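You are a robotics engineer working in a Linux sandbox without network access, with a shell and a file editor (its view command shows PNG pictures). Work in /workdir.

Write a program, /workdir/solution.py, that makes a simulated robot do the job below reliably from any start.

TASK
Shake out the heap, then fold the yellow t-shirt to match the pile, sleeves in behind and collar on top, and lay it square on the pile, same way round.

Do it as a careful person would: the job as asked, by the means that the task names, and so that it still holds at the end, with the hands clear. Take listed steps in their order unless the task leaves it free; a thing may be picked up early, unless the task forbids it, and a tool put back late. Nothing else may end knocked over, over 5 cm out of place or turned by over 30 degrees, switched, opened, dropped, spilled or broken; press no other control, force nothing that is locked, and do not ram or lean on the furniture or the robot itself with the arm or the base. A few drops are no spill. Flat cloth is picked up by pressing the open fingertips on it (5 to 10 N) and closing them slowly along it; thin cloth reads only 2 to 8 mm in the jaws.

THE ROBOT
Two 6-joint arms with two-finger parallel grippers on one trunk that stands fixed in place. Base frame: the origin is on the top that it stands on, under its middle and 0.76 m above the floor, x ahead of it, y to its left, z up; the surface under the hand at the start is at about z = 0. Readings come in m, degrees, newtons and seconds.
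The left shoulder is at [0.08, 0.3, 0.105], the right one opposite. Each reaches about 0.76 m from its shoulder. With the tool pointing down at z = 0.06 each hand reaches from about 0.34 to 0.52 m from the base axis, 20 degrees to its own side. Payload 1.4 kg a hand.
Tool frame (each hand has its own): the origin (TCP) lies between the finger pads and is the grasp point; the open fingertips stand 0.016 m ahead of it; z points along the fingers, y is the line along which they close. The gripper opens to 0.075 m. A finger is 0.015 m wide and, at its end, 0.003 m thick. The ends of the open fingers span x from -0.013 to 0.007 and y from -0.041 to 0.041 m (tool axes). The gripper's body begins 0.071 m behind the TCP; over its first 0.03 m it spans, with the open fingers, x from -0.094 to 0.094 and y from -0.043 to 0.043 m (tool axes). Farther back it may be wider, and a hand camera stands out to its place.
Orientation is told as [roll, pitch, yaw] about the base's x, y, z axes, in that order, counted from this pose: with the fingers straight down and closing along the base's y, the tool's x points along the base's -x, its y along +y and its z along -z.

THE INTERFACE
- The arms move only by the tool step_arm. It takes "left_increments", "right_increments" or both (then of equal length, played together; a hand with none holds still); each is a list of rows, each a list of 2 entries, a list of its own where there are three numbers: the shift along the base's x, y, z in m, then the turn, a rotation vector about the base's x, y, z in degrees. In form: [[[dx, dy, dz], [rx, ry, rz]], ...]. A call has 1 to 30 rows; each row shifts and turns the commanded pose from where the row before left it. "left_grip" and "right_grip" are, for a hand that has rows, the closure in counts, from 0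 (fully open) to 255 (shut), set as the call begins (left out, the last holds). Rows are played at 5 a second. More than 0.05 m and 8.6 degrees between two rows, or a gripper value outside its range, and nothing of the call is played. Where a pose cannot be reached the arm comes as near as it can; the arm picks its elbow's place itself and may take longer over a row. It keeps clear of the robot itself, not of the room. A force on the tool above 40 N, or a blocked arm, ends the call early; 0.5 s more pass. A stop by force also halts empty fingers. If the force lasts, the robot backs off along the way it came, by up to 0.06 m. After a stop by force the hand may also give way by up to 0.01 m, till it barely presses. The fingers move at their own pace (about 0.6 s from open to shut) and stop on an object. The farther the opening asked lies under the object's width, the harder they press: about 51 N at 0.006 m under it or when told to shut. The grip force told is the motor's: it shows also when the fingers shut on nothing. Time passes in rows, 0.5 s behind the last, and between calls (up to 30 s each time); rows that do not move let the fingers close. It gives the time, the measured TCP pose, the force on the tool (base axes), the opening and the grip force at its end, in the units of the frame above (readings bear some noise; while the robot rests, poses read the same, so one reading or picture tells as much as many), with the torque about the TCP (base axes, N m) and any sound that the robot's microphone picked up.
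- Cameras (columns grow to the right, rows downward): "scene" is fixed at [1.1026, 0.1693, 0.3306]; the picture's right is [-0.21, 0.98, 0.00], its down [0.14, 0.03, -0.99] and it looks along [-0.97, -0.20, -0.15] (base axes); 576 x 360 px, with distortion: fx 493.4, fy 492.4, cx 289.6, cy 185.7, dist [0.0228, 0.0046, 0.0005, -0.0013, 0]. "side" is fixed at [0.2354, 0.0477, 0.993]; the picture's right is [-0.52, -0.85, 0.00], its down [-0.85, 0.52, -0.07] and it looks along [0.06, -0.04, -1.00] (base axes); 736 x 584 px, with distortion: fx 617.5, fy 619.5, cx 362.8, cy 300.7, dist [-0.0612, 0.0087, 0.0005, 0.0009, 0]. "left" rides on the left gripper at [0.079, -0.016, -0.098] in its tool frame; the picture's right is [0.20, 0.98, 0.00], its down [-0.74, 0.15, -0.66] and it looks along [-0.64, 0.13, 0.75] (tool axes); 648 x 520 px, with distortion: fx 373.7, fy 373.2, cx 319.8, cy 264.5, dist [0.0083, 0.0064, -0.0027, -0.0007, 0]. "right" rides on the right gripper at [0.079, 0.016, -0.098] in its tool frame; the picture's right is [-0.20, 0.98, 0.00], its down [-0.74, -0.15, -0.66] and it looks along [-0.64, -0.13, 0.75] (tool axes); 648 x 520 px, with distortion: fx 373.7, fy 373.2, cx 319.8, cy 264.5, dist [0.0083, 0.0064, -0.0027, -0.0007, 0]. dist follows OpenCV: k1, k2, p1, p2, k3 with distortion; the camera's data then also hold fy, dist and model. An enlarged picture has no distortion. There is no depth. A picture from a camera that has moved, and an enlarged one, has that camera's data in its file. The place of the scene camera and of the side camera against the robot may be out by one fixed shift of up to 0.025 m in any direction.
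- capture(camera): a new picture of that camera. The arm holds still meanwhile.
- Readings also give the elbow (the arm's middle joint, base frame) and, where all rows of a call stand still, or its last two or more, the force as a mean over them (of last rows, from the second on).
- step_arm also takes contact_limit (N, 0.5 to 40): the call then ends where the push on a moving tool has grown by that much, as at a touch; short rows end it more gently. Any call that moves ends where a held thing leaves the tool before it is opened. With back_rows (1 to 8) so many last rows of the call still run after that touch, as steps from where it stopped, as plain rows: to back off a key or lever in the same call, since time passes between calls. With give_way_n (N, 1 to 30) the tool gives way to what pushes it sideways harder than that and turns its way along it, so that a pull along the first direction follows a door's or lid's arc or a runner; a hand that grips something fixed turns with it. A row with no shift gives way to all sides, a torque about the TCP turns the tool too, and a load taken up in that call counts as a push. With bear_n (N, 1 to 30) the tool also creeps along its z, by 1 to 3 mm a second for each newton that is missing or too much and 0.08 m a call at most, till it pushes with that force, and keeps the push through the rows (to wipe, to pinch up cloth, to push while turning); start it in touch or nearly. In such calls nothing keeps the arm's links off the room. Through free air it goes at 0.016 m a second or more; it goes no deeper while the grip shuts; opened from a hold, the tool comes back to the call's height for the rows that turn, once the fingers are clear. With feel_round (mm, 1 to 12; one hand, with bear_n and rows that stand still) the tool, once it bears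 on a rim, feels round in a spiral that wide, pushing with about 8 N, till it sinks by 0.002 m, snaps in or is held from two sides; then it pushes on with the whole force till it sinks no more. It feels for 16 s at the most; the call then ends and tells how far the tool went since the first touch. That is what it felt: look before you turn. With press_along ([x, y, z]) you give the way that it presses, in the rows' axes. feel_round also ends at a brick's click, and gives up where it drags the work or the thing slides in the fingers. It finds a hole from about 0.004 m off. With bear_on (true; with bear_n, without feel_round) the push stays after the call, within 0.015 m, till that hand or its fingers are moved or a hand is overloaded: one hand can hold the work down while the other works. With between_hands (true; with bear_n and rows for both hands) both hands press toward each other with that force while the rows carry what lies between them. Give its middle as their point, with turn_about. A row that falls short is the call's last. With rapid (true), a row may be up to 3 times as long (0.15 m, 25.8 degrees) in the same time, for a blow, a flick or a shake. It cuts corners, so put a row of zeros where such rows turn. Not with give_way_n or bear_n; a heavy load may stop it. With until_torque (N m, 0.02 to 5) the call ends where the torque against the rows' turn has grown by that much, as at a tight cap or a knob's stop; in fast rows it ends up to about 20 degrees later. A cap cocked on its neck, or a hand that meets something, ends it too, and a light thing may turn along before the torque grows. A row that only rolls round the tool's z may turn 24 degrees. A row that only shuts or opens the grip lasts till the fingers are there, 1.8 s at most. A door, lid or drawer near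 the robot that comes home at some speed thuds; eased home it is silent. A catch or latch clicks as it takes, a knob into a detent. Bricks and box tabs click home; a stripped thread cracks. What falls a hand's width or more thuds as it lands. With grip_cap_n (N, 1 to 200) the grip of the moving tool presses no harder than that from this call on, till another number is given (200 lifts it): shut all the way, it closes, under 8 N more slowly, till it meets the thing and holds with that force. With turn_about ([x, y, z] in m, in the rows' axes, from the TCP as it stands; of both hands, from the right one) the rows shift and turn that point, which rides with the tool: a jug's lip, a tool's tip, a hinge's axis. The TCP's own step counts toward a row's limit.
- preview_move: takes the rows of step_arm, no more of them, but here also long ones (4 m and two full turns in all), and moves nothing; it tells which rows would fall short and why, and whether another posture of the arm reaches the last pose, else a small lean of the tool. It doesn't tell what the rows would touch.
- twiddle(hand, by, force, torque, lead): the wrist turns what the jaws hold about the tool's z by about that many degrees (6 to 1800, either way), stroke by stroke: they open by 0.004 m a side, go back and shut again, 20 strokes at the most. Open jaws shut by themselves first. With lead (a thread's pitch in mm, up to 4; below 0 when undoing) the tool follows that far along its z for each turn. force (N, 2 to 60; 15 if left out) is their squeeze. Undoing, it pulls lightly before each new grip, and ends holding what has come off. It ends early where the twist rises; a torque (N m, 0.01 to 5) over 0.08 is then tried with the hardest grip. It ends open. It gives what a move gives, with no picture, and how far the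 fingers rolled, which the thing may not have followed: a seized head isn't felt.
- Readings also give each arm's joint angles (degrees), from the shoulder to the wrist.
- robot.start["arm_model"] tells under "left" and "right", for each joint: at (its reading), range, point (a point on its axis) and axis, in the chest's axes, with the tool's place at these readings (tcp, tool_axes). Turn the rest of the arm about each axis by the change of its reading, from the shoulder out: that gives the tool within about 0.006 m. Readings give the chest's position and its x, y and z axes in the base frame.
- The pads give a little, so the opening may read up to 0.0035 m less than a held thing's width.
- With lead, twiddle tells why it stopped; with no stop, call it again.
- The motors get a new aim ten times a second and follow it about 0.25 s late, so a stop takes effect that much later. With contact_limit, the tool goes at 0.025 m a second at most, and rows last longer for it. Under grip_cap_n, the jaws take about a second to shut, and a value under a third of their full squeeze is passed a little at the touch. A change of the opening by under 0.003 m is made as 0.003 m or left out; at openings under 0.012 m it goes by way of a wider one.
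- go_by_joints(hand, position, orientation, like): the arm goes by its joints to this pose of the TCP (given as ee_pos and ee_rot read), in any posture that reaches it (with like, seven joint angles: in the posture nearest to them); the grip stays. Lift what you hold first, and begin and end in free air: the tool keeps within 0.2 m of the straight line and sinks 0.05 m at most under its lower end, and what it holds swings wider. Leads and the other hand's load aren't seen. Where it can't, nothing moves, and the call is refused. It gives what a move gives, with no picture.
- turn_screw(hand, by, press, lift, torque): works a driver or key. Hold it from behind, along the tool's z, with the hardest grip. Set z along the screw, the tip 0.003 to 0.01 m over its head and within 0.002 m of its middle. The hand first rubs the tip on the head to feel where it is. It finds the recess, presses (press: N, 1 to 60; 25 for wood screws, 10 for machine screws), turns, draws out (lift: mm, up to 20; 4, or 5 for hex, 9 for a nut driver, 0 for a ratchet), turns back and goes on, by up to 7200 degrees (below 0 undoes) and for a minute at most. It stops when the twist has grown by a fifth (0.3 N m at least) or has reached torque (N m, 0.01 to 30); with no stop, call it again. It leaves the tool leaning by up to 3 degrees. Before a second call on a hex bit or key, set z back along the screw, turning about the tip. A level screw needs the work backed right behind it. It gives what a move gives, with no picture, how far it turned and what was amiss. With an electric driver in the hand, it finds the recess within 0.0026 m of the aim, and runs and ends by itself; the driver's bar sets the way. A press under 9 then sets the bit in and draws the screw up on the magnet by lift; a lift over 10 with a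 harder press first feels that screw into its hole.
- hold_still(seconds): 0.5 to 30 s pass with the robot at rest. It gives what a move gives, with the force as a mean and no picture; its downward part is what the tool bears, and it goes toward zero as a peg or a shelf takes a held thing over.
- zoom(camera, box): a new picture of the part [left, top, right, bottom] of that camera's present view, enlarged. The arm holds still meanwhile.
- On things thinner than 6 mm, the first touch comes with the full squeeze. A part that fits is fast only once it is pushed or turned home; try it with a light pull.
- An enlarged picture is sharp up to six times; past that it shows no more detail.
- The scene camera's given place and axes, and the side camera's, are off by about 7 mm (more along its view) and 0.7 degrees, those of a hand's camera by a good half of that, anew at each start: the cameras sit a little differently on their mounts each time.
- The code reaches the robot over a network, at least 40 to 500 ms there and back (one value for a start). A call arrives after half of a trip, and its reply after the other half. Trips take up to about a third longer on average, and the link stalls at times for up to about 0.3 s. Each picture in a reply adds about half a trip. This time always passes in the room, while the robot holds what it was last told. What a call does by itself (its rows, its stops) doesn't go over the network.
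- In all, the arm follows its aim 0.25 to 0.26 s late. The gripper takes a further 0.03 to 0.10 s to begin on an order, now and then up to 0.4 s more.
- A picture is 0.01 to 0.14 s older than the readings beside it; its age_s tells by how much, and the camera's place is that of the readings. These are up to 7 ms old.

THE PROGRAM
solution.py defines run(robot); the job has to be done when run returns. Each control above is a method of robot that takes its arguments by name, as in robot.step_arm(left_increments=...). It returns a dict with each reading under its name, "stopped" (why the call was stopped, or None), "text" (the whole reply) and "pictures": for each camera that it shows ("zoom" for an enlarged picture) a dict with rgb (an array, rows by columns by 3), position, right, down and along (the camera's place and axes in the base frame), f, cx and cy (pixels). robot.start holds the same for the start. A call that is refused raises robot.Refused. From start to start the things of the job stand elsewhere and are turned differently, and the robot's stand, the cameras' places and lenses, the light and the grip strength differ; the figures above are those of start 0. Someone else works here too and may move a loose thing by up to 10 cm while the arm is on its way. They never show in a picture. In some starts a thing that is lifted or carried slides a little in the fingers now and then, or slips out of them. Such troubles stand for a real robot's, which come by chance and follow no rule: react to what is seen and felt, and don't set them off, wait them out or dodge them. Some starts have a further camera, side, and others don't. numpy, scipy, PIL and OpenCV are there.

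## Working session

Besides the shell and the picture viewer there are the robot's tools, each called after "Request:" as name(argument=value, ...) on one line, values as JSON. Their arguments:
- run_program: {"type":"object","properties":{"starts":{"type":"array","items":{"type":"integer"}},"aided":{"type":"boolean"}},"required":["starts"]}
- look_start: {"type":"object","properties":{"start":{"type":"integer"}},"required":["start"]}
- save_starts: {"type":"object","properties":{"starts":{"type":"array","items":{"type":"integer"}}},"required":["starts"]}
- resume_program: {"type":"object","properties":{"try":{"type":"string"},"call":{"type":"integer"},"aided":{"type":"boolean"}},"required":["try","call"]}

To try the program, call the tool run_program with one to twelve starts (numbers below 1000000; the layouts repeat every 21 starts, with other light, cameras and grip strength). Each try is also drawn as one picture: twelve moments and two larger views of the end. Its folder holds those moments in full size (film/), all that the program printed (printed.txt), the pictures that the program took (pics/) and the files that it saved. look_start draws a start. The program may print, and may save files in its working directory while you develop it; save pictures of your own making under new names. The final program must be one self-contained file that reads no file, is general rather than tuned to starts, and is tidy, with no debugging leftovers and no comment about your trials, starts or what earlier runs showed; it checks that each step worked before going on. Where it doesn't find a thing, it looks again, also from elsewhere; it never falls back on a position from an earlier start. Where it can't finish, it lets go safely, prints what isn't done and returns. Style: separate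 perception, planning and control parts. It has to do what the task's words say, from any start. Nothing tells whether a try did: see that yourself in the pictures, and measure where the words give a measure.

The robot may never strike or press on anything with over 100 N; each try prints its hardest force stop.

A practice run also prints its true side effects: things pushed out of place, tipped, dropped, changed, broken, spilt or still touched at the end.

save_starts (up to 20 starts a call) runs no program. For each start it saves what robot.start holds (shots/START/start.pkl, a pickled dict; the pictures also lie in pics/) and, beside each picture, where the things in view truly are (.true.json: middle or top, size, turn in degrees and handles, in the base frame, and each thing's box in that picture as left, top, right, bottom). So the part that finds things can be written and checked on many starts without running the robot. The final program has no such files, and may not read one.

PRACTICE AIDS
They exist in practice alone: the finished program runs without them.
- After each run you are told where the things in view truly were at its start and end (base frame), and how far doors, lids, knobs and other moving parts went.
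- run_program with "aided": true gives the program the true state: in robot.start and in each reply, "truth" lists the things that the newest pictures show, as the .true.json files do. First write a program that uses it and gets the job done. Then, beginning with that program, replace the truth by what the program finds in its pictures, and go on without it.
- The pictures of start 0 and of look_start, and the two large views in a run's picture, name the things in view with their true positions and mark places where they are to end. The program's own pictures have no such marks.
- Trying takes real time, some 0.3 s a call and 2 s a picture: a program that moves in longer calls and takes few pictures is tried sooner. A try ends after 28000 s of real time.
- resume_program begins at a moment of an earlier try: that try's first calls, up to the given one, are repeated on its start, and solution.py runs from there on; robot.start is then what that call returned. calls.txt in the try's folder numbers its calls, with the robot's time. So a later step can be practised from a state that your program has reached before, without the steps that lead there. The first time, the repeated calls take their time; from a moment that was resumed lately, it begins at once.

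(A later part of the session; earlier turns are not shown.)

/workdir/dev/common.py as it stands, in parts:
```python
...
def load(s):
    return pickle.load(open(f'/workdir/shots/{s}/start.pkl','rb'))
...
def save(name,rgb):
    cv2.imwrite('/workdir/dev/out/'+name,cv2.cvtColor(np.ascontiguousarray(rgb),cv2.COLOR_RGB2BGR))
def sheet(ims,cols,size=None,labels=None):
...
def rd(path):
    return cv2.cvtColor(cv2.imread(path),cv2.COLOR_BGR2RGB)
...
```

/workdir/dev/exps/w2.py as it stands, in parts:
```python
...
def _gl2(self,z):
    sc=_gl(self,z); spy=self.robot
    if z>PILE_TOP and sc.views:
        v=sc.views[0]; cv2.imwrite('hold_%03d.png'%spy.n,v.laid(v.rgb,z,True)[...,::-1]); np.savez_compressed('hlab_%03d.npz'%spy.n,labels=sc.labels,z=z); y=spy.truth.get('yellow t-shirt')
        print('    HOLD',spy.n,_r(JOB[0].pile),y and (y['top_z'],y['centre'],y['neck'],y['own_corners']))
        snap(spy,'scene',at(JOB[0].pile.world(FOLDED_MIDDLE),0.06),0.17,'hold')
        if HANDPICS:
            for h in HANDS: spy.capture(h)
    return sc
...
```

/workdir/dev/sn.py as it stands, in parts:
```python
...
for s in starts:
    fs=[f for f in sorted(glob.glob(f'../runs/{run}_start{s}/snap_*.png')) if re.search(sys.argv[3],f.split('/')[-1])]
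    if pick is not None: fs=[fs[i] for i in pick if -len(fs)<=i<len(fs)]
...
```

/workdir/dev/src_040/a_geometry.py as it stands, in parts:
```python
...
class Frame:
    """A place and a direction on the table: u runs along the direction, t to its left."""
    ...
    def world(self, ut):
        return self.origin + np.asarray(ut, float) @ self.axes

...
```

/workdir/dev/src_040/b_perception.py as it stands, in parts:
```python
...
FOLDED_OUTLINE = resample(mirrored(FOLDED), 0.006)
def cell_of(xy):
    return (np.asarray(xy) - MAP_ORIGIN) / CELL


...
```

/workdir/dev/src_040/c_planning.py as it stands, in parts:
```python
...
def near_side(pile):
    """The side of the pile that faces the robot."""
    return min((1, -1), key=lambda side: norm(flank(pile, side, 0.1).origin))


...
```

View /workdir/dev/out/m.png

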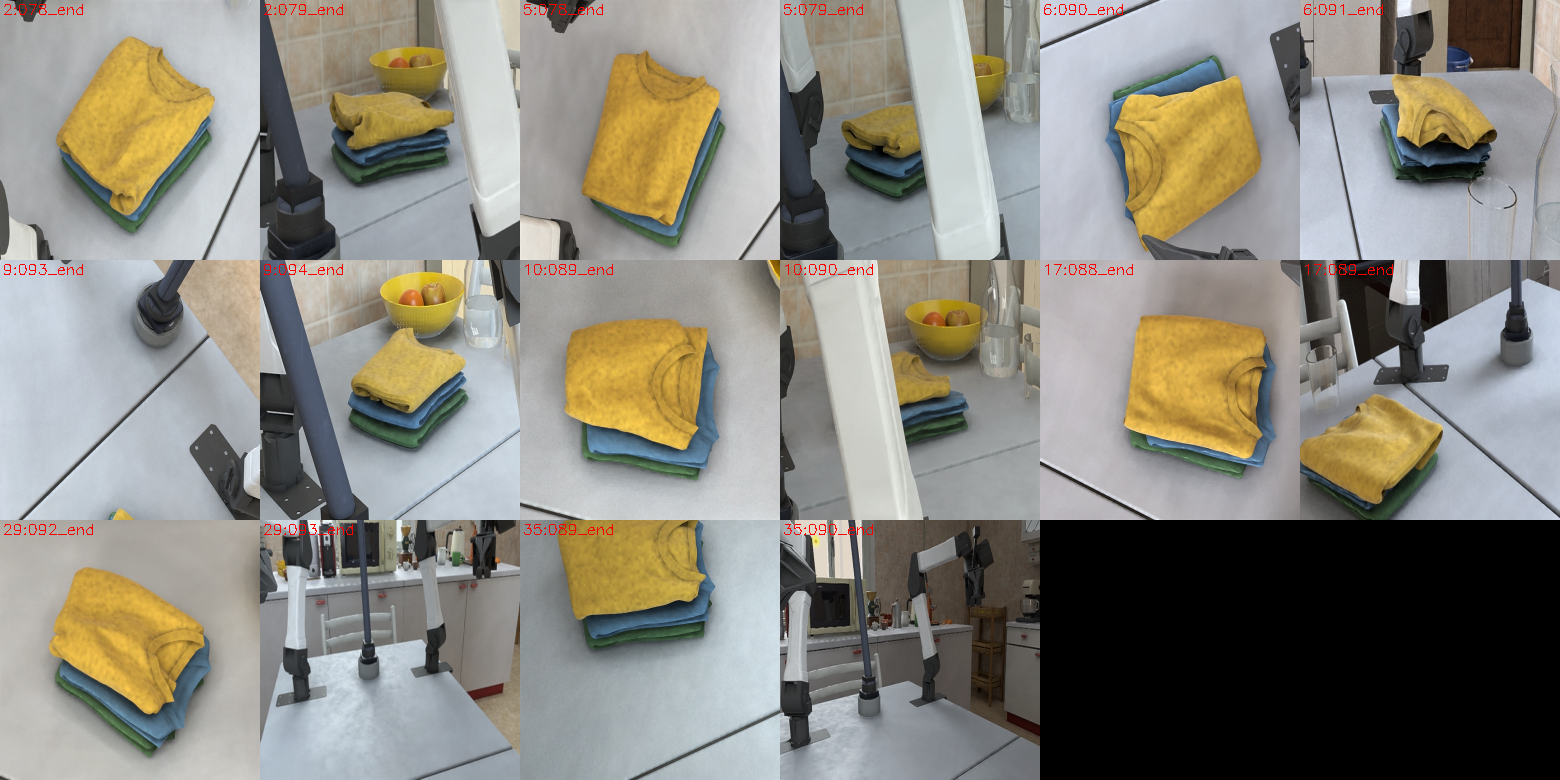

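```bash
cd /workdir/dev; for s in 2 5 6 9 10 17 29 35; do echo "== $s"; grep -E "find_overhangs|find_pile|HOLD|find_halved" ../runs/040_start$s/log.txt | cut -c1-330 | head -12; done
cat > holds.py <<'EOF'
import sys,glob,re
from plib2 import *
run=sys.argv[1]; W=int(sys.argv[3]); ims=[]
for s in sys.argv[2].split(','):
    d=f'../runs/{run}_start{s}/'
    for l in open(d+'log.txt'):
        mm=re.match(r'\s+HOLD (\d+) \(\[([-\d.]+), ([-\d.]+)\], ([-\d.]+)\)',l)
        if not mm: continue
        n=int(mm[1]); pile=m.Frame((float(mm[2]),float(mm[3])),float(mm[4]))
        g=(np.arange(W)+0.5)/W*0.36-0.18; T,U=np.meshgrid(g,g); c=m.cell_of(pile.world(np.dstack([U+0.1115,T]))).astype(np.float32)
        im=rd(d+'hold_%03d.png'%n); im=cv2.remap(im,c[...,1],c[...,0],cv2.INTER_LINEAR).copy()
        if len(sys.argv)>4:
            lab=cv2.remap(np.load(d+'hlab_%03d.npz'%n)['labels'],c[...,1],c[...,0],cv2.INTER_NEAREST); im[lab==0]//=2
        cv2.polylines(im,[np.round((m.FOLDED_OUTLINE[:,::-1]-(0,0.1115)+0.18)/0.36*W).astype(np.int32)],True,(255,0,0),1); cv2.putText(im,f'{s}:{n} s{m.near_side(pile)}',(2,12),0,0.45,(0,0,255),1); ims.append(im)
save('m.png',sheet(ims,1600//W))
EOF
python3 holds.py 040 2,5,6,10,17,29,35 200 lab
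```

```text
== 2
    find_halved [([0.457,-0.122],140.5),0.2292,[0.159,0.159],0.0022,0.0774]
    find_pile [([0.446,0.255],170.0),1.0,0.0014,True]
    HOLD 68 ([0.446, 0.255], 170.0) (0.102, [0.329, 0.273, 0.059], [0.442, 0.242, 0.045], [[0.411, 0.257, 0.049], [0.405, 0.258, 0.056], [0.357, 0.308, 0.058], [0.363, 0.236, 0.042]])
    find_overhangs [[-12,-12,-8,-6,99,99,99,99,99,99,99,99,99,99,99,99],[99,99,99,99,99,99,99,99,99,99,99,99,99,99,99,99],[99,99,99,99,99,99,99,99,99,99,99,99],[-8,-6,-4,0,-4,-6,-8,-6,-4,0,8,99],0]
    HOLD 73 ([0.446, 0.255], 170.0) (0.092, [0.33, 0.274, 0.058], [0.44, 0.238, 0.048], [[0.421, 0.28, 0.046], [0.401, 0.256, 0.055], [0.36, 0.322, 0.066], [0.382, 0.245, 0.042]])
    find_overhangs [[-2,-2,0,0,99,99,99,99,99,99,99,99,99,99,99,99],[99,99,99,99,99,99,99,99,99,99,99,99,99,99,99,99],[99,99,99,99,99,99,99,99,99,99,99,99],[-6,-4,-4,2,-4,-4,-6,-6,-4,-2,99,99],0]
    find_overhangs [[0,0,0,2,0,2,2,0,2,0,0,0,0,-2,-4,-4],[-2,-2,-2,0,0,0,0,-2,-2,-2,-4,-2,-2,-4,-2,-2],[-6,-8,-8,-6,-6,-4,-6,-6,-10,-10,6,4],[-6,-4,-6,4,-4,-4,-8,-8,-8,-6,-2,2],12]
    find_overhangs [[0,0,2,2,0,2,2,0,2,0,0,0,-2,-2,-4,-4],[-2,-2,-2,0,0,0,0,-2,-2,-2,-4,-2,-2,-4,-2,-2],[-6,-8,-8,-6,-6,-6,-6,-6,-10,-10,6,4],[-6,-4,-4,4,-2,-4,-6,-8,-6,-4,-2,4],12]
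== 5
    find_halved [([0.455,-0.076],142.2),0.2267,[0.156,0.156],0.0026,0.0712]
    find_pile [([0.397,0.338],-160.1),1.0,0.002,True]
    HOLD 68 ([0.397, 0.338], -160.1) (0.082, [0.286, 0.295, 0.056], [0.386, 0.34, 0.044], [[0.369, 0.31, 0.043], [0.383, 0.284, 0.048], [0.29, 0.326, 0.066], [0.343, 0.252, 0.043]])
    find_overhangs [[-4,-4,-6,-6,-8,-8,-8,-10,-10,-12,99,99,99,99,99,99],[99,99,99,-14,-16,-18,-16,-18,-16,99,99,99,99,99,99,99],[99,99,99,99,99,99,99,99,99,99,99,99],[-12,-8,-14,-16,-16,-18,-16,-16,-12,-8,99,99],0]
    HOLD 73 ([0.397, 0.338], -160.1) (0.082, [0.293, 0.302, 0.055], [0.395, 0.339, 0.043], [[0.373, 0.324, 0.043], [0.39, 0.283, 0.049], [0.301, 0.351, 0.06], [0.359, 0.268, 0.043]])
    find_overhangs [[2,2,0,0,-2,-4,-4,-6,-6,99,99,99,99,99,99,99],[99,99,-12,-12,-12,-14,-14,99,99,99,99,99,99,99,99,99],[99,99,99,99,99,99,99,99,99,99,99,99],[-8,-2,-4,-6,-8,-8,-10,-8,-8,-2,99,99],-8]
    find_overhangs [[2,2,2,0,-2,-2,-4,-4,-4,-6,-6,-4,-6,-6,-6,-6],[-8,-10,-10,-10,-10,-12,-10,-10,-8,-10,-10,-10,-8,-10,-8,-8],[-2,-2,-2,-2,-4,-4,-6,-10,-12,-12,-14,-12],[-8,-2,-4,-6,-10,-10,-10,-8,-6,-2,0,-4],-10]
    find_overhangs [[2,2,2,0,0,-2,-4,-4,-4,-6,-6,-4,-6,-6,-6,-6],[-8,-10,-10,-10,-10,-10,-10,-8,-8,-10,-8,-10,-6,-10,-8,-8],[-2,-2,-2,-2,-4,-4,-6,-10,-12,-14,-16,-12],[-8,-2,-4,-6,-8,-8,-8,-8,-4,-2,0,-4],-10]
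== 6
    find_halved [([0.461,-0.077],140.1),0.2272,[0.162,0.142],0.0029,0.0925]
    find_pile [([0.416,0.295],-176.8),0.9141,0.0013,True]
    HOLD 71 ([0.416, 0.295], -176.8) (0.087, [0.302, 0.282, 0.057], [0.415, 0.278, 0.049], [[0.382, 0.266, 0.043], [0.394, 0.28, 0.052], [0.33, 0.326, 0.054], [0.352, 0.226, 0.043]])
    find_overhangs [[-10,-10,-10,-12,-12,-14,-14,-14,-16,-16,-20,-18,-20,-22,-22,-26],[99,99,99,-14,-18,-18,-16,-18,-20,-30,-34,-36,-36,99,99,99],[-52,-10,2,4,2,0,-2,0,99,99,-70,-70],[-6,-2,6,6,0,0,0,0,2,4,6,10],8]
    HOLD 75 ([0.416, 0.295], -176.8) (0.085, [0.293, 0.29, 0.058], [0.399, 0.279, 0.053], [[0.383, 0.283, 0.044], [0.382, 0.285, 0.056], [0.327, 0.341, 0.057], [0.371, 0.25, 0.043]])
    find_overhangs [[4,2,2,0,-2,-2,-2,-4,-6,-6,-8,-8,-10,-12,-14,-18],[99,99,99,99,-20,-20,-24,-24,-22,-24,-26,-42,-46,-48,-46,-48],[-16,12,18,14,12,14,14,16,16,-60,-70,-70],[-12,-12,-6,-6,-14,-16,-14,-16,-16,-12,-10,-12],6]
    HOLD 79 ([0.416, 0.295], -176.8) (0.088, [0.285, 0.291, 0.058], [0.39, 0.28, 0.053], [[0.374, 0.28, 0.045], [0.37, 0.288, 0.058], [0.326, 0.323, 0.059], [0.361, 0.244, 0.043]])
    find_overhangs [[-4,-6,-4,-6,-6,-8,-6,-8,-8,-6,-8,-8,-10,-10,-10,-12],[-26,99,99,99,99,-22,-22,-28,-26,-26,-28,-32,-44,-48,-50,-50],[10,20,22,20,20,22,22,22,20,-54,-66,-70],[-12,-14,-12,-14,-22,-22,-22,-26,-28,-24,-22,-28],6]
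    HOLD 83 ([0.416, 0.295], -176.8) (0.089, [0.287, 0.294, 0.059], [0.389, 0.283, 0.059], [[0.382, 0.286, 0.044], [0.368, 0.291, 0.06], [0.328, 0.331, 0.059], [0.368, 0.248, 0.044]])
    find_overhangs [[-6,-8,-6,-8,-8,-8,-8,-8,-8,-8,-8,-8,-10,-10,-10,-12],[-28,99,99,99,99,99,-26,-30,-30,-30,-30,-34,-48,-52,-52,-52],[2,16,20,20,18,22,20,22,20,-58,-70,-70],[-10,-18,-14,-18,-24,-22,-22,-26,-28,-22,-18,-32],6]
    find_overhangs [[10,99,99,99,99,99,99,99,99,99,99,-2,-4,-6,-6,-8],[-20,-8,-4,-4,-8,-12,-14,-20,-22,-24,-28,-30,-28,-28,-30,-30],[12,18,18,18,18,18,20,20,22,24,-14,-70],[-4,-14,-12,-8,-20,-20,-20,-24,-26,-24,-22,-26],6]
    find_overhangs [[10,10,99,99,99,99,99,99,99,-2,-2,-2,-4,-6,-6,-8],[-18,-8,-2,-4,-8,-12,-14,-20,-20,-24,-28,-28,-28,-28,-28,-30],[12,18,18,18,18,18,20,20,22,24,-8,-70],[-2,-12,-10,-6,-16,-18,-18,-22,-26,-24,-22,-24],8]
== 9
    find_halved [([0.473,-0.071],139.7),0.2292,[0.17,0.146],0.0029,0.0611]
    find_pile None
    find_pile [([0.453,0.338],-161.4),1.0,0.0047,True]
    find_pile [([0.455,0.331],-164.6),0.8203,0.0052,True]
    HOLD 84 ([0.453, 0.338], -161.4) (0.088, [0.34, 0.293, 0.059], [0.441, 0.327, 0.056], [[0.442, 0.321, 0.047], [0.44, 0.296, 0.052], [0.347, 0.352, 0.059], [0.382, 0.25, 0.043]])
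    find_overhangs [[99,99,99,99,99,99,99,99,99,99,99,99,99,99,99,99],[99,99,99,99,99,99,99,99,99,99,99,99,99,99,99,99],[99,99,99,99,99,99,99,99,99,99,99,99],[99,99,99,99,99,99,99,99,99,99,99,99],0]
    find_overhangs [[-24,-18,-32,99,99,99,99,99,99,99,99,99,99,99,99,99],[-8,0,28,30,30,30,28,28,28,26,24,24,18,14,12,-4],[99,99,99,99,99,99,99,99,10,2,-4,-6],[-10,-6,-6,-6,-6,-6,-6,-10,-10,-8,-2,-8],0]
    find_overhangs [[-32,-26,99,99,99,99,99,99,99,99,99,99,99,99,99,99],[-6,10,42,44,42,44,42,42,36,32,28,24,18,16,12,-4],[99,99,99,99,99,99,99,99,99,99,-4,-6],[-42,-18,-16,-18,-18,-18,-20,-22,-24,-24,-18,-24],24]
== 10
    find_halved [([0.475,-0.089],137.3),0.2203,[0.191,0.127],0.0017,0.0634]
    find_pile [([0.471,0.282],-171.7),1.0,0.0016,True]
    HOLD 72 ([0.471, 0.282], -171.7) (0.089, [0.342, 0.273, 0.06], [0.443, 0.272, 0.067], [[0.448, 0.336, 0.043], [0.441, 0.302, 0.043], [0.409, 0.29, 0.047], [0.351, 0.236, 0.043]])
    find_overhangs [[-22,-20,-18,-6,-4,-4,-4,-6,-6,-6,-8,-6,-8,-8,-10,-10],[99,99,99,99,-16,-18,-18,-20,-20,-24,-70,-70,-70,-70,-70,-70],[8,99,99,99,99,99,99,-70,-70,-70,-70,-70],[-6,-8,-8,-6,-6,-4,-4,-6,-4,-4,-4,99],2]
    HOLD 76 ([0.471, 0.282], -171.7) (0.088, [0.32, 0.272, 0.058], [0.416, 0.252, 0.063], [[0.428, 0.351, 0.043], [0.424, 0.293, 0.043], [0.382, 0.328, 0.043], [0.358, 0.26, 0.042]])
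    find_overhangs [[-16,-14,-12,-10,2,6,4,4,4,4,4,4,2,0,-2,-4],[-54,99,99,99,99,99,99,99,-16,-14,-14,-18,-18,-34,-70,-70],[24,30,32,32,32,30,-42,-50,-50,-46,-46,-52],[-22,-24,-26,-26,-26,-28,-28,-30,-30,-34,-40,99],26]
    HOLD 80 ([0.471, 0.282], -171.7) (0.087, [0.317, 0.285, 0.059], [0.411, 0.274, 0.06], [[0.433, 0.353, 0.047], [0.417, 0.317, 0.043], [0.384, 0.341, 0.05], [0.357, 0.237, 0.045]])
    find_overhangs [[-6,-6,-4,0,8,8,4,4,4,4,4,4,0,0,0,-2],[-70,99,99,99,99,99,99,99,99,-34,-34,-38,-38,-50,-70,-70],[28,30,32,32,24,-46,-48,-46,-42,-48,-70,-70],[-24,-26,-28,-28,-30,-32,-32,-36,-40,99,99,99],0]
    HOLD 84 ([0.471, 0.282], -171.7) (0.085, [0.315, 0.286, 0.058], [0.408, 0.281, 0.059], [[0.43, 0.352, 0.047], [0.415, 0.32, 0.044], [0.384, 0.339, 0.049], [0.354, 0.236, 0.044]])
    find_overhangs [[-2,-4,-2,0,10,10,8,8,6,8,8,6,4,2,2,0],[-70,99,99,99,99,99,99,99,-34,-36,-36,-38,-38,-48,-70,-70],[30,32,36,34,-32,-46,-46,-42,-40,-46,-70,-70],[-26,-30,-32,-34,-34,-34,-36,-38,-40,99,99,99],-10]
    find_overhangs [[-2,-4,-4,-2,6,8,8,8,8,10,8,8,6,6,4,2],[-70,-34,-16,-14,-14,-14,-16,-18,-20,-24,-24,-24,-24,-28,-28,-28],[30,34,36,36,36,36,36,34,30,28,2,-70],[-26,-30,-32,-34,-34,-34,-36,-38,-40,-42,-40,-50],-6]
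    find_overhangs [[-2,-4,-4,-2,6,8,8,8,8,10,10,8,6,6,4,2],[-70,-34,-16,-12,-14,-14,-14,-18,-20,-24,-24,-24,-24,-28,-26,-26],[30,34,36,36,36,36,36,34,32,32,4,-70],[-26,-30,-32,-34,-34,-34,-36,-38,-40,-42,-40,-50],-8]
== 17
    find_halved [([0.458,-0.082],137.5),0.2262,[0.16,0.156],0.0029,0.0875]
    find_pile [([0.303,-0.416],58.7),1.0,0.0018,True]
    HOLD 71 ([0.303, -0.416], 58.7) (0.095, [0.356, -0.326, 0.059], [0.3, -0.419, 0.061], [[0.303, -0.418, 0.046], [0.297, -0.394, 0.047], [0.379, -0.381, 0.057], [0.353, -0.328, 0.042]])
    find_overhangs [[-12,-10,-10,-10,-10,-8,-8,-10,-8,-8,-10,-10,-10,-10,-12,-12],[99,99,99,-36,-34,-32,-30,-52,-70,-70,-70,-70,-70,-70,99,99],[-16,-12,-12,-14,-16,-16,99,99,-70,99,99,99],[12,12,14,8,10,10,10,10,99,-36,99,-70],-6]
    HOLD 75 ([0.303, -0.416], 58.7) (0.096, [0.359, -0.314, 0.059], [0.299, -0.408, 0.055], [[0.318, -0.4, 0.043], [0.293, -0.385, 0.047], [0.384, -0.358, 0.056], [0.366, -0.32, 0.043]])
    find_overhangs [[-10,-8,-8,-8,-6,-6,-6,-4,-4,-4,-4,-4,-4,-4,-2,-2],[99,99,99,99,-28,-26,-24,-24,-48,-70,-70,-70,-70,-70,-70,99],[-6,-8,-4,-4,-4,-4,-4,99,99,-70,-70,99],[-4,-4,0,-4,-6,-6,0,99,99,99,99,99],4]
    HOLD 79 ([0.303, -0.416], 58.7) (0.098, [0.373, -0.297, 0.06], [0.315, -0.386, 0.062], [[0.33, -0.403, 0.043], [0.314, -0.362, 0.049], [0.405, -0.337, 0.058], [0.361, -0.321, 0.042]])
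    find_overhangs [[-8,-8,-8,-8,-6,-6,-4,-4,-4,-4,-4,-6,-6,-8,-8,-10],[99,99,99,99,99,99,99,-32,-32,-30,-28,-50,-52,-70,-70,-70],[8,16,18,18,18,-42,-56,-60,-54,-70,-70,-70],[-20,-20,-18,-26,-26,-26,-26,99,99,-70,99,99],6]
    HOLD 83 ([0.303, -0.416], 58.7) (0.099, [0.377, -0.301, 0.06], [0.318, -0.39, 0.06], [[0.336, -0.407, 0.043], [0.314, -0.365, 0.048], [0.406, -0.342, 0.057], [0.366, -0.323, 0.042]])
    find_overhangs [[-4,-4,-4,-2,-2,0,2,0,2,2,4,2,2,2,0,0],[99,99,99,99,99,99,99,-36,-34,-34,-34,-56,-62,-70,-70,-70],[10,14,16,16,14,-54,-62,-56,-64,-70,-70,-70],[-16,-20,-18,-24,-26,-26,99,99,99,99,99,99],0]
    find_overhangs [[0,0,2,2,4,4,4,6,4,4,4,4,4,2,2,2],[-6,-2,-4,-4,-4,-4,-4,-4,-4,-2,-2,-2,0,0,0,0],[10,14,14,14,14,16,16,16,16,16,16,18],[-18,-20,-16,-20,-22,-24,-24,-26,-26,-24,-16,-22],2]
    find_overhangs [[0,2,2,2,4,4,4,4,4,4,4,4,4,2,2,2],[-6,-2,-2,-4,-4,-4,-4,-4,-4,-2,0,-2,0,0,0,0],[10,14,14,14,16,16,16,16,16,16,16,18],[-20,-20,-18,-20,-22,-24,-22,-26,-26,-24,-18,-22],2]
== 29
    find_halved [([0.463,-0.075],142.5),0.2215,[0.145,0.169],0.001,0.0732]
    find_pile [([0.697,-0.143],79.1),1.0,0.0023,True]
    HOLD 67 ([0.697, -0.143], 79.1) (0.092, [0.721, -0.007, 0.057], [0.716, -0.123, 0.046], [[0.644, -0.046, 0.047], [0.652, -0.087, 0.058], [0.754, -0.036, 0.052], [0.663, 0.001, 0.043]])
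    find_overhangs [[99,99,99,-38,0,0,0,2,0,0,0,2,2,2,2,0],[99,99,99,99,99,99,-66,-28,-28,-20,-20,-26,-26,-34,-56,-62],[26,24,22,18,16,14,12,10,-34,-40,-46,-70],[-70,-66,99,99,99,99,99,99,99,99,99,99],0]
    HOLD 73 ([0.697, -0.143], 79.1) (0.095, [0.72, -0.002, 0.058], [0.703, -0.111, 0.046], [[0.658, -0.067, 0.043], [0.654, -0.071, 0.061], [0.748, -0.032, 0.057], [0.653, -0.002, 0.043]])
    find_overhangs [[99,99,99,99,99,-40,-16,-2,-2,-2,-2,0,0,0,-2,-2],[99,99,99,99,99,99,99,99,99,-10,-16,-28,-28,-28,-28,-26],[26,30,26,24,22,22,22,10,-18,-20,-18,-70],[-70,-70,99,99,99,99,99,99,99,99,99,99],0]
    HOLD 79 ([0.697, -0.143], 79.1) (0.095, [0.723, 0.01, 0.057], [0.701, -0.1, 0.046], [[0.668, -0.057, 0.043], [0.655, -0.059, 0.06], [0.736, -0.016, 0.059], [0.665, 0.006, 0.043]])
    find_overhangs [[99,99,99,99,99,99,99,-34,2,2,2,4,4,2,2,0],[99,99,99,99,99,99,99,99,99,99,-20,-24,-24,-24,-22,-22],[26,38,40,38,36,34,32,32,6,-6,-8,-70],[-70,-70,99,99,99,99,99,99,99,99,99,99],0]
    HOLD 85 ([0.697, -0.143], 79.1) (0.095, [0.722, 0.011, 0.058], [0.703, -0.1, 0.047], [[0.665, -0.058, 0.043], [0.657, -0.057, 0.06], [0.731, -0.017, 0.055], [0.662, 0.013, 0.043]])
    find_overhangs [[99,99,99,99,99,99,99,-34,-4,-2,-2,0,0,0,0,-2],[99,99,99,99,99,99,99,99,99,99,-16,-20,-24,-24,-24,-24],[26,38,40,38,36,36,34,30,0,-4,-6,99],[-70,-70,99,99,99,99,99,99,99,99,99,99],0]
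    find_overhangs [[-8,-6,-4,-4,-4,0,0,2,0,2,2,4,4,2,2,2],[-44,-18,-14,-14,-14,-16,-16,-16,-16,-16,-12,-12,-10,-8,-8,-8],[34,40,40,36,34,32,32,32,32,28,18,20],[-24,-24,-28,-30,-32,-34,-34,-32,-30,-26,-36,-38],-4]
    find_overhangs [[-6,-4,-2,-2,-2,0,0,2,0,2,2,4,4,4,2,2],[-40,-18,-12,-10,-10,-12,-8,-8,-10,-8,-6,-6,-6,-6,-6,-6],[34,40,38,36,34,32,30,30,30,26,16,20],[-20,-24,-28,-28,-30,-32,-30,-30,-28,-24,-34,-38],0]
== 35
    find_halved [([0.465,-0.092],139.9),0.2252,[0.153,0.149],0.0023,0.0924]
    find_pile [([0.733,-0.118],78.7),0.7578,0.0017,True]
    HOLD 67 ([0.733, -0.118], 78.7) (0.099, [0.754, 0.009, 0.062], [0.73, -0.102, 0.044], [[0.732, -0.051, 0.043], [0.712, -0.071, 0.049], [0.739, 0.005, 0.055], [0.724, 0.009, 0.042]])
    find_overhangs [[99,99,99,99,99,99,99,99,99,99,99,99,99,99,99,99],[-70,-70,-70,-40,-30,-28,-26,-28,-28,-28,-56,-62,-64,-64,-64,99],[8,14,6,0,0,0,99,99,-70,-70,-70,-70],[99,99,99,99,-4,-10,-46,-66,-70,-64,-66,-70],0]
    HOLD 72 ([0.733, -0.118], 78.7) (0.094, [0.758, 0.01, 0.062], [0.734, -0.093, 0.043], [[0.721, -0.058, 0.043], [0.714, -0.066, 0.049], [0.749, -0.001, 0.058], [0.728, 0.003, 0.042]])
    find_overhangs [[99,99,99,99,99,99,99,99,99,99,99,99,99,99,99,99],[99,-70,-70,-70,-34,-30,-28,-26,-26,-24,-26,-50,-54,-54,-54,-56],[18,20,18,16,14,12,12,12,99,-70,-70,-70],[99,99,99,-10,-16,-20,-64,-70,-70,-70,-70,-70],0]
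    HOLD 77 ([0.733, -0.118], 78.7) (0.09, [0.757, 0.003, 0.061], [0.728, -0.104, 0.058], [[0.719, -0.074, 0.043], [0.715, -0.072, 0.052], [0.746, -0.017, 0.059], [0.719, -0.001, 0.042]])
    find_overhangs [[99,99,99,99,99,99,99,99,99,99,99,99,99,99,99,99],[99,-70,-70,-70,-34,-32,-30,-28,-28,-26,-32,-54,-58,-58,-58,99],[-2,4,6,6,4,4,99,99,-60,-70,-70,-70],[99,99,99,99,-6,-12,99,-70,-70,-66,-70,-70],0]
    HOLD 82 ([0.733, -0.118], 78.7) (0.095, [0.761, 0.016, 0.061], [0.73, -0.092, 0.056], [[0.708, -0.048, 0.043], [0.716, -0.06, 0.05], [0.747, -0.001, 0.06], [0.725, 0.013, 0.042]])
    find_overhangs [[99,99,99,99,99,99,99,99,99,99,99,99,99,99,99,99],[99,99,-70,-70,-70,-34,-30,-28,-28,-26,-28,-28,-52,-58,-60,-60],[22,24,24,24,22,18,20,20,-54,-60,-62,-70],[99,99,99,-30,-22,-20,99,-70,-70,99,99,99],0]
    find_overhangs [[99,99,99,99,99,99,99,99,99,99,99,99,99,99,99,99],[-20,-16,-18,-20,-18,-16,-14,-14,-12,-12,-12,-12,-14,-14,-16,-16],[22,22,22,22,18,18,14,16,16,16,12,10],[99,99,-10,-18,-18,-20,-20,-22,-24,-20,-24,-28],-10]
    find_overhangs [[99,99,99,99,99,99,99,99,99,99,99,99,99,99,99,99],[-20,-16,-16,-20,-18,-14,-14,-14,-12,-12,-14,-12,-14,-14,-16,-16],[22,22,24,22,18,18,16,16,16,16,12,10],[99,99,-14,-18,-18,-20,-20,-22,-26,-20,-26,-28],-12]
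```

View /workdir/dev/out/m.png

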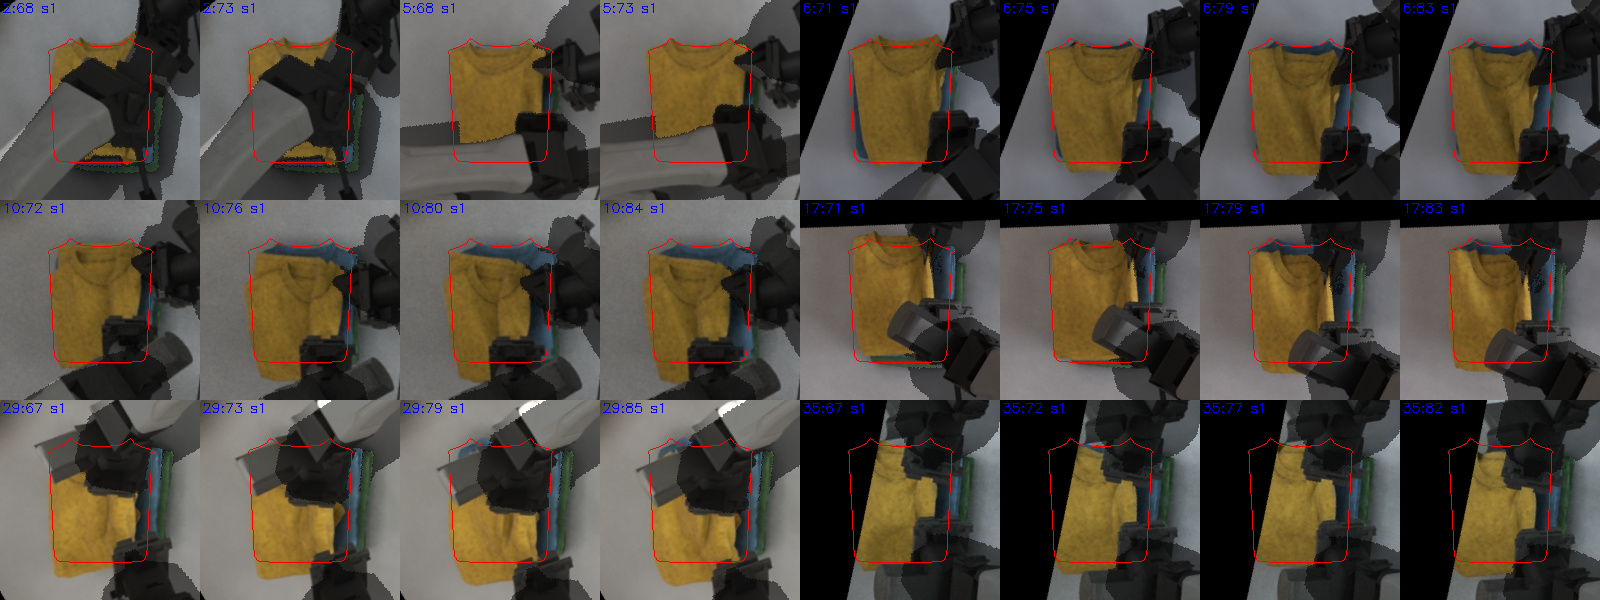

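```bash
cd /workdir/dev; for s in 2 5 6 9 10 17 29 35; do echo "$s $(grep LOOK ../runs/040_start$s/log.txt | tail -2 | grep -o 'top [0-9.]*' | tr '\n' ' ')"; done; cat story.py | head -30; python3 story.py 040 0,3,12,37 225 "(0.0,0.75,-0.4,0.35)"
```

```text
2 top 0.089 top 0.089 
5 top 0.075 top 0.075 
6 top 0.08 top 0.08 
9 top 0.083 top 0.081 
10 top 0.078 top 0.077 
17 top 0.077 top 0.073 
29 top 0.087 top 0.084 
35 top 0.093 top 0.093 
"""story.py RUN STARTS [W] [box] [from]: one row of maps per start, each labelled with the move that led to it"""
import sys,glob,re
from common import *
run=sys.argv[1]; starts=sys.argv[2].split(',') if sys.argv[2]!='all' else sorted([d.split('start')[1] for d in glob.glob(f'../runs/{run}_start*')],key=int)
W=int(sys.argv[3]) if len(sys.argv)>3 else 200; x0,x1,y0,y1=eval(sys.argv[4]) if len(sys.argv)>4 and sys.argv[4] else (0.08,0.68,-0.36,0.28)
sel=eval(sys.argv[5]) if len(sys.argv)>5 else slice(1,None); cols=1600//W; rows=[]
for s in starts:
    d=f'../runs/{run}_start{s}'; lab={}; last=''
    for l in open(d+'/log.txt'):
        m=re.match(r'\s+plan_(\w+) \((\[.*?\]),(None)?',l)
        if m and not m[3]: last=m[1][:5]+re.sub(r"[\[\]']",'',m[2])
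        m=re.match(r'\s+MOVE (\S*)',l)
        if m: last=m[1]
        m=re.match(r'\s+LOOK (\d+)',l)
        if m: lab[int(m[1])]=last; last=''
    ims=[]
    for f in sorted(glob.glob(d+'/map_*.png'))[sel]:
        im=rd(f)[int((x0+0.1)/0.002):int((x1+0.1)/0.002),int((y0+0.7)/0.002):int((y1+0.7)/0.002)][::-1,::-1]; n=int(f[-7:-4])
        im=cv2.resize(im,(W,int(W*im.shape[0]/im.shape[1])),interpolation=cv2.INTER_AREA if W<im.shape[1] else cv2.INTER_CUBIC); cv2.putText(im,f'{s}:{n} {lab.get(n,"")}',(2,12),0,0.45,(255,0,0),1); ims.append(im)
    if not ims: continue
    if len(sys.argv)>6: rows+=ims
    else: rows+=ims+[np.zeros_like(ims[0])]*(-len(ims)%cols)
out=sheet(rows,cols); save('m.png',out); print(out.shape)
(900, 1575, 3)
```

View /workdir/dev/out/m.png

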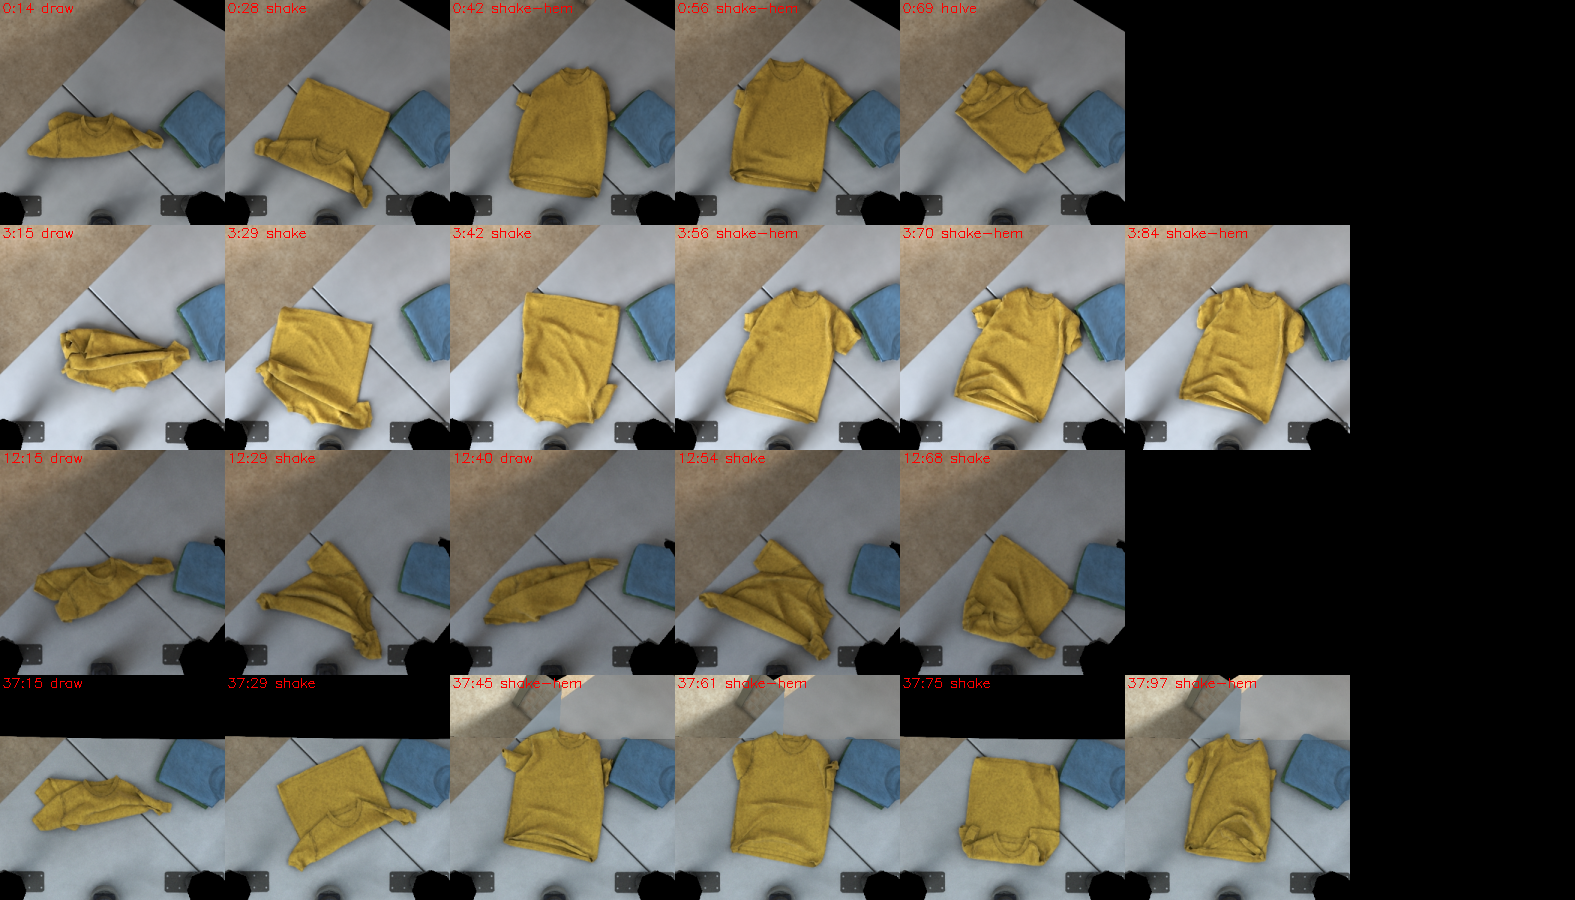

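```bash
cd /workdir/dev; for s in 0 3 37 12; do echo "== $s"; grep -E "find_collar|find_laid|find_edges|MOVE|none|LOOK|offset_seen" ../runs/040_start$s/log.txt | cut -c1-170 | sed 's/TRUTH.*//' | tail -n +8; done
```

```text
== 0
    MOVE shake   cpu 2.5 {'l': [[0.24,0.21,0.0,4.8,5.93,0.01],[0.25,0.21,0.01,-23.99,-7.36,-0.05]],'r': [[0.28,-0.16,0.0,4.82,4.24,-0.01],[0.1,-0.11,0.01,-24.0,-15.0,-0.0
    offset_seen [[0.002,0.002],0.0026]
    offset_seen [[0.004,-0.01],0.003]
    LOOK 28 views 1 area 0.0984 centre [0.289, -0.002] shift [0.002, 0.0] 
    find_collar [([0.39,-0.157],155.1),1.8998,0.0119]
    find_edges [[2.2518,[[0.37,-0.199],[0.485,0.07]]],[1.7922,[[0.343,-0.198],[0.485,0.07]]]]
    MOVE shake-hem   cpu 2.1 {'l': [[0.47,0.06,0.0,-103.89,13.23,0.01],[0.18,0.13,0.01,-89.93,11.73,-0.0]],'r': [[0.37,-0.17,0.0,56.32,7.79,0.0],[0.13,-0.11,0.01,68.03,3.
    offset_seen [[0.0,-0.002],0.0026]
    offset_seen [[0.006,0.002],0.0013]
    LOOK 42 views 1 area 0.1153 centre [0.299, -0.031] shift [0.003, 0.0] 
    find_collar [([0.401,-0.194],105.9),2.1622,0.002]
    find_edges [[1.7262,[[0.164,0.148],[0.095,-0.14]]],[1.7131,[[0.133,0.13],[0.095,-0.14]]]]
    MOVE shake-hem   cpu 2.0 {'l': [[0.16,0.13,0.0,-98.01,35.38,-0.04],[0.18,0.15,0.01,-89.93,9.49,4.06]],'r': [[0.1,-0.12,0.0,67.28,-8.17,0.01],[0.12,-0.11,0.01,69.33,3.
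    offset_seen [[0.002,0.004],0.0037]
    offset_seen [[-0.004,0.0],0.0013]
    LOOK 56 views 1 area 0.1257 centre [0.329, -0.021] shift [0.003, 0.0] 
    find_collar [([0.55,-0.026],179.5),3.2593,0.0843]
    find_laid [([0.55,-0.026],174.8),0.4255,0.1446,0.9927,0.0562]
    MOVE halve   cpu 1.0 {'l': [[0.34,0.11,0.0,84.82,-14.51,-0.0],[0.35,0.13,0.01,43.67,-13.51,-25.71]],'r': [[0.32,-0.12,0.0,84.8,11.87,0.0],[0.2,-0.03,0.01,49.2,12.82,-
    offset_seen [[0.0,-0.004],0.0026]
    offset_seen [[0.0,-0.002],0.0009]
    LOOK 69 views 1 area 0.0697 centre [0.347, -0.024] shift [0.003, -0.001] 
== 3
    offset_seen [[-0.002,0.01],0.0015]
    offset_seen [[0.01,0.002],0.0021]
    LOOK 29 views 1 area 0.1108 centre [0.277, 0.031] shift [0.005, 0.01] 
    find_collar [([0.111,0.094],-27.7),3.3082,0.0865]
    find_laid [([0.111,0.094],-15.7),0.3517,0.1585,0.9887,0.1737]
    find_edges [[2.6737,[[0.414,-0.141],[0.472,0.153]]],[0.0723,[[0.472,0.153],[0.265,0.241]]]]
    none shake-hem   cpu 0.0 None
    MOVE shake   cpu 2.7 {'l': [[0.21,0.17,0.0,-26.52,-3.94,0.0],[0.15,0.1,0.01,-8.34,-15.47,-6.46]],'r': [[0.1,-0.03,0.0,-26.51,-12.0,0.0],[0.11,-0.11,0.01,-10.8,-12.84,
    offset_seen [[-0.006,0.006],0.0009]
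    offset_seen [[0.002,0.0],0.0013]
    LOOK 42 views 1 area 0.1224 centre [0.304, -0.043] shift [0.004, 0.011] 
    find_collar [([0.086,0.007],-10.9),3.3213,0.0269]
    find_edges [[2.7022,[[0.473,-0.216],[0.523,0.088]]],[0.7957,[[0.523,0.088],[0.245,0.12]]]]
    MOVE shake-hem   cpu 2.2 {'l': [[0.51,0.07,0.0,-88.32,17.99,0.02],[0.19,0.16,0.01,-97.0,8.11,8.58]],'r': [[0.47,-0.2,0.0,70.95,2.54,-0.02],[0.11,-0.1,0.01,64.61,8.52,
    offset_seen [[-0.006,0.008],0.0011]
    offset_seen [[0.01,0.006],0.0016]
    LOOK 56 views 1 area 0.1272 centre [0.313, -0.037] shift [0.005, 0.013] 
    find_collar [([0.102,-0.038],-13.8),1.8502,0.016]
    find_edges [[1.9339,[[0.162,0.17],[0.097,-0.126]]],[1.6792,[[0.185,0.177],[0.097,-0.126]]]]
    MOVE shake-hem   cpu 1.3 {'l': [[0.16,0.15,0.0,-98.01,14.4,-0.06],[0.19,0.15,0.01,-93.2,7.18,8.03]],'r': [[0.1,-0.11,0.0,66.05,-1.45,-0.05],[0.12,-0.11,0.01,66.26,4.0
    offset_seen [[-0.006,0.006],0.001]
    offset_seen [[0.006,0.008],0.0017]
    LOOK 70 views 1 area 0.1241 centre [0.32, -0.049] shift [0.005, 0.015] 
    find_collar [([0.527,-0.115],165.2),2.4339,0.0491]
    find_edges [[1.6629,[[0.182,0.163],[0.095,-0.12]]],[1.3632,[[0.182,0.163],[0.092,-0.098]]]]
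    MOVE shake-hem   cpu 1.5 {'l': [[0.18,0.14,0.0,-92.13,12.52,-0.03],[0.19,0.14,0.01,-92.15,9.16,6.02]],'r': [[0.1,-0.1,0.0,59.35,2.86,-0.04],[0.12,-0.11,0.01,67.38,4.7
    offset_seen [[-0.004,0.004],0.0008]
    offset_seen [[0.006,0.008],0.0014]
    LOOK 84 views 1 area 0.1237 centre [0.329, -0.045] shift [0.005, 0.017] 
== 37
    MOVE shake   cpu 1.9 {'l': [[0.25,0.19,0.0,7.32,0.0,0.0],[0.12,0.09,0.01,21.0,-15.0,0.0]],'r': [[0.31,-0.19,0.0,7.43,4.39,-0.01],[0.26,-0.26,0.01,20.9,-7.92,-0.73]]}
    offset_seen [[0.004,0.002],0.0023]
    offset_seen [[-0.002,0.0],0.0031]
    LOOK 29 views 1 area 0.0951 centre [0.313, -0.024] shift [-0.001, -0.007] 
    find_collar [([0.49,-0.064],-156.8),1.8004,0.013]
    find_edges [[2.1956,[[0.508,-0.11],[0.379,0.169]]],[1.3528,[[0.379,0.169],[0.099,0.096]]]]
    MOVE shake-hem   cpu 1.7 {'l': [[0.38,0.15,0.0,-55.49,4.59,0.02],[0.19,0.14,0.01,-82.35,10.23,1.31]],'r': [[0.49,-0.1,0.0,105.4,5.46,-0.03],[0.16,-0.13,0.01,75.06,-5.
    offset_seen [[0.0,0.0],0.0014]
    offset_seen [[-0.008,-0.006],0.0013]
    LOOK 45 views 3 area 0.1221 centre [0.351, -0.012] shift [-0.003, -0.008] 
    find_collar [([0.561,-0.049],170.9),2.0797,0.0678]
    find_edges [[1.7328,[[0.194,0.164],[0.132,-0.134]]],[1.6415,[[0.194,0.164],[0.127,-0.124]]]]
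    MOVE shake-hem   cpu 3.5 {'l': [[0.2,0.15,0.0,-87.54,16.32,-0.02],[0.19,0.14,0.01,-83.34,13.88,-0.13]],'r': [[0.14,-0.12,0.0,73.79,-0.61,0.01],[0.16,-0.13,0.01,78.07,
    offset_seen [[-0.002,0.004],0.0018]
    offset_seen [[0.0,-0.016],0.0018]
    LOOK 61 views 3 area 0.1274 centre [0.335, -0.014] shift [-0.003, -0.01] 
    find_collar [([0.552,-0.037],173.5),2.7928,0.0368]
    find_edges [[2.4759,[[0.163,0.156],[0.112,-0.12]]],[2.4138,[[0.163,0.156],[0.127,-0.139]]]]
    MOVE shake   cpu 2.0 {'l': [[0.51,0.09,0.0,-6.51,18.2,-0.01],[0.17,0.1,0.01,-4.24,-16.11,-4.84]],'r': [[0.49,-0.13,0.0,-6.57,9.56,-0.04],[0.15,-0.11,0.01,-7.63,-14.74
    offset_seen [[-0.002,0.002],0.0013]
    offset_seen [[0.002,-0.002],0.0034]
    LOOK 75 views 1 area 0.1014 centre [0.293, -0.027] shift [-0.003, -0.01] 
    find_collar [([0.453,-0.114],169.9),1.9179,0.0051]
    find_edges [[1.715,[[0.446,-0.161],[0.473,0.09]]],[1.117,[[0.165,0.133],[0.119,-0.13]]]]
    MOVE shake-hem   cpu 1.5 {'l': [[0.46,0.07,0.0,-86.45,18.73,0.01],[0.16,0.12,0.01,-82.83,14.51,-7.8]],'r': [[0.44,-0.14,0.0,74.95,17.94,-0.0],[0.15,-0.1,0.01,76.71,7.
    offset_seen [[-0.002,0.004],0.0018]
    offset_seen [[-0.006,0.006],0.0014]
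    LOOK 97 views 3 area 0.1022 centre [0.33, -0.004] shift [-0.005, -0.009] 
== 12
    offset_seen [[-0.002,0.002],0.0026]
    offset_seen [[-0.01,-0.002],0.0033]
    LOOK 29 views 1 area 0.0651 centre [0.253, -0.009] shift [-0.007, 0.005] 
    find_collar [([0.212,-0.143],92.6),2.5632,0.1212]
    MOVE draw   cpu 0.5 {'r': [[0.07,-0.15,0.0,4.36,-2.03,-0.09],[0.36,-0.19,0.02,108.29,0.5,-2.96]]}
    offset_seen [[-0.016,0.002],0.0018]
    LOOK 40 views 1 area 0.0502 centre [0.279, 0.04] shift [-0.012, 0.005] 
    find_collar [([0.382,-0.166],176.2),1.9601,0.0]
    MOVE shake   cpu 3.1 {'l': [[0.19,0.19,0.0,25.9,12.26,0.02],[0.25,0.23,0.01,-27.04,-5.29,0.84]],'r': [[0.36,-0.17,0.0,25.79,2.68,0.0],[0.07,-0.12,0.01,-26.89,-14.78,0
    offset_seen [[0.002,0.0],0.0035]
    offset_seen [[-0.002,-0.006],0.0021]
    LOOK 54 views 1 area 0.0810 centre [0.247, -0.002] shift [-0.012, 0.004] 
    find_collar [([0.248,-0.161],107.1),3.1359,0.0575]
    find_laid [([0.248,-0.161],90.3),0.3283,0.0903,0.7829,0.1912]
    find_edges [[-0.474,[[0.227,0.236],[0.102,-0.068]]],[-0.5615,[[0.339,0.066],[0.26,0.264]]]]
    MOVE shake   cpu 2.6 {'l': [[0.34,-0.07,0.0,-76.34,16.45,-0.02],[0.16,0.1,0.01,-17.42,-12.06,-6.41]],'r': [[0.12,-0.13,0.0,-55.74,-6.78,-0.01],[0.1,-0.11,0.01,-18.72,
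    offset_seen [[0.02,-0.006],0.0031]
    offset_seen [[-0.008,0.002],0.0028]
    LOOK 68 views 1 area 0.0871 centre [0.254, -0.035] shift [-0.01, 0.004] 
```

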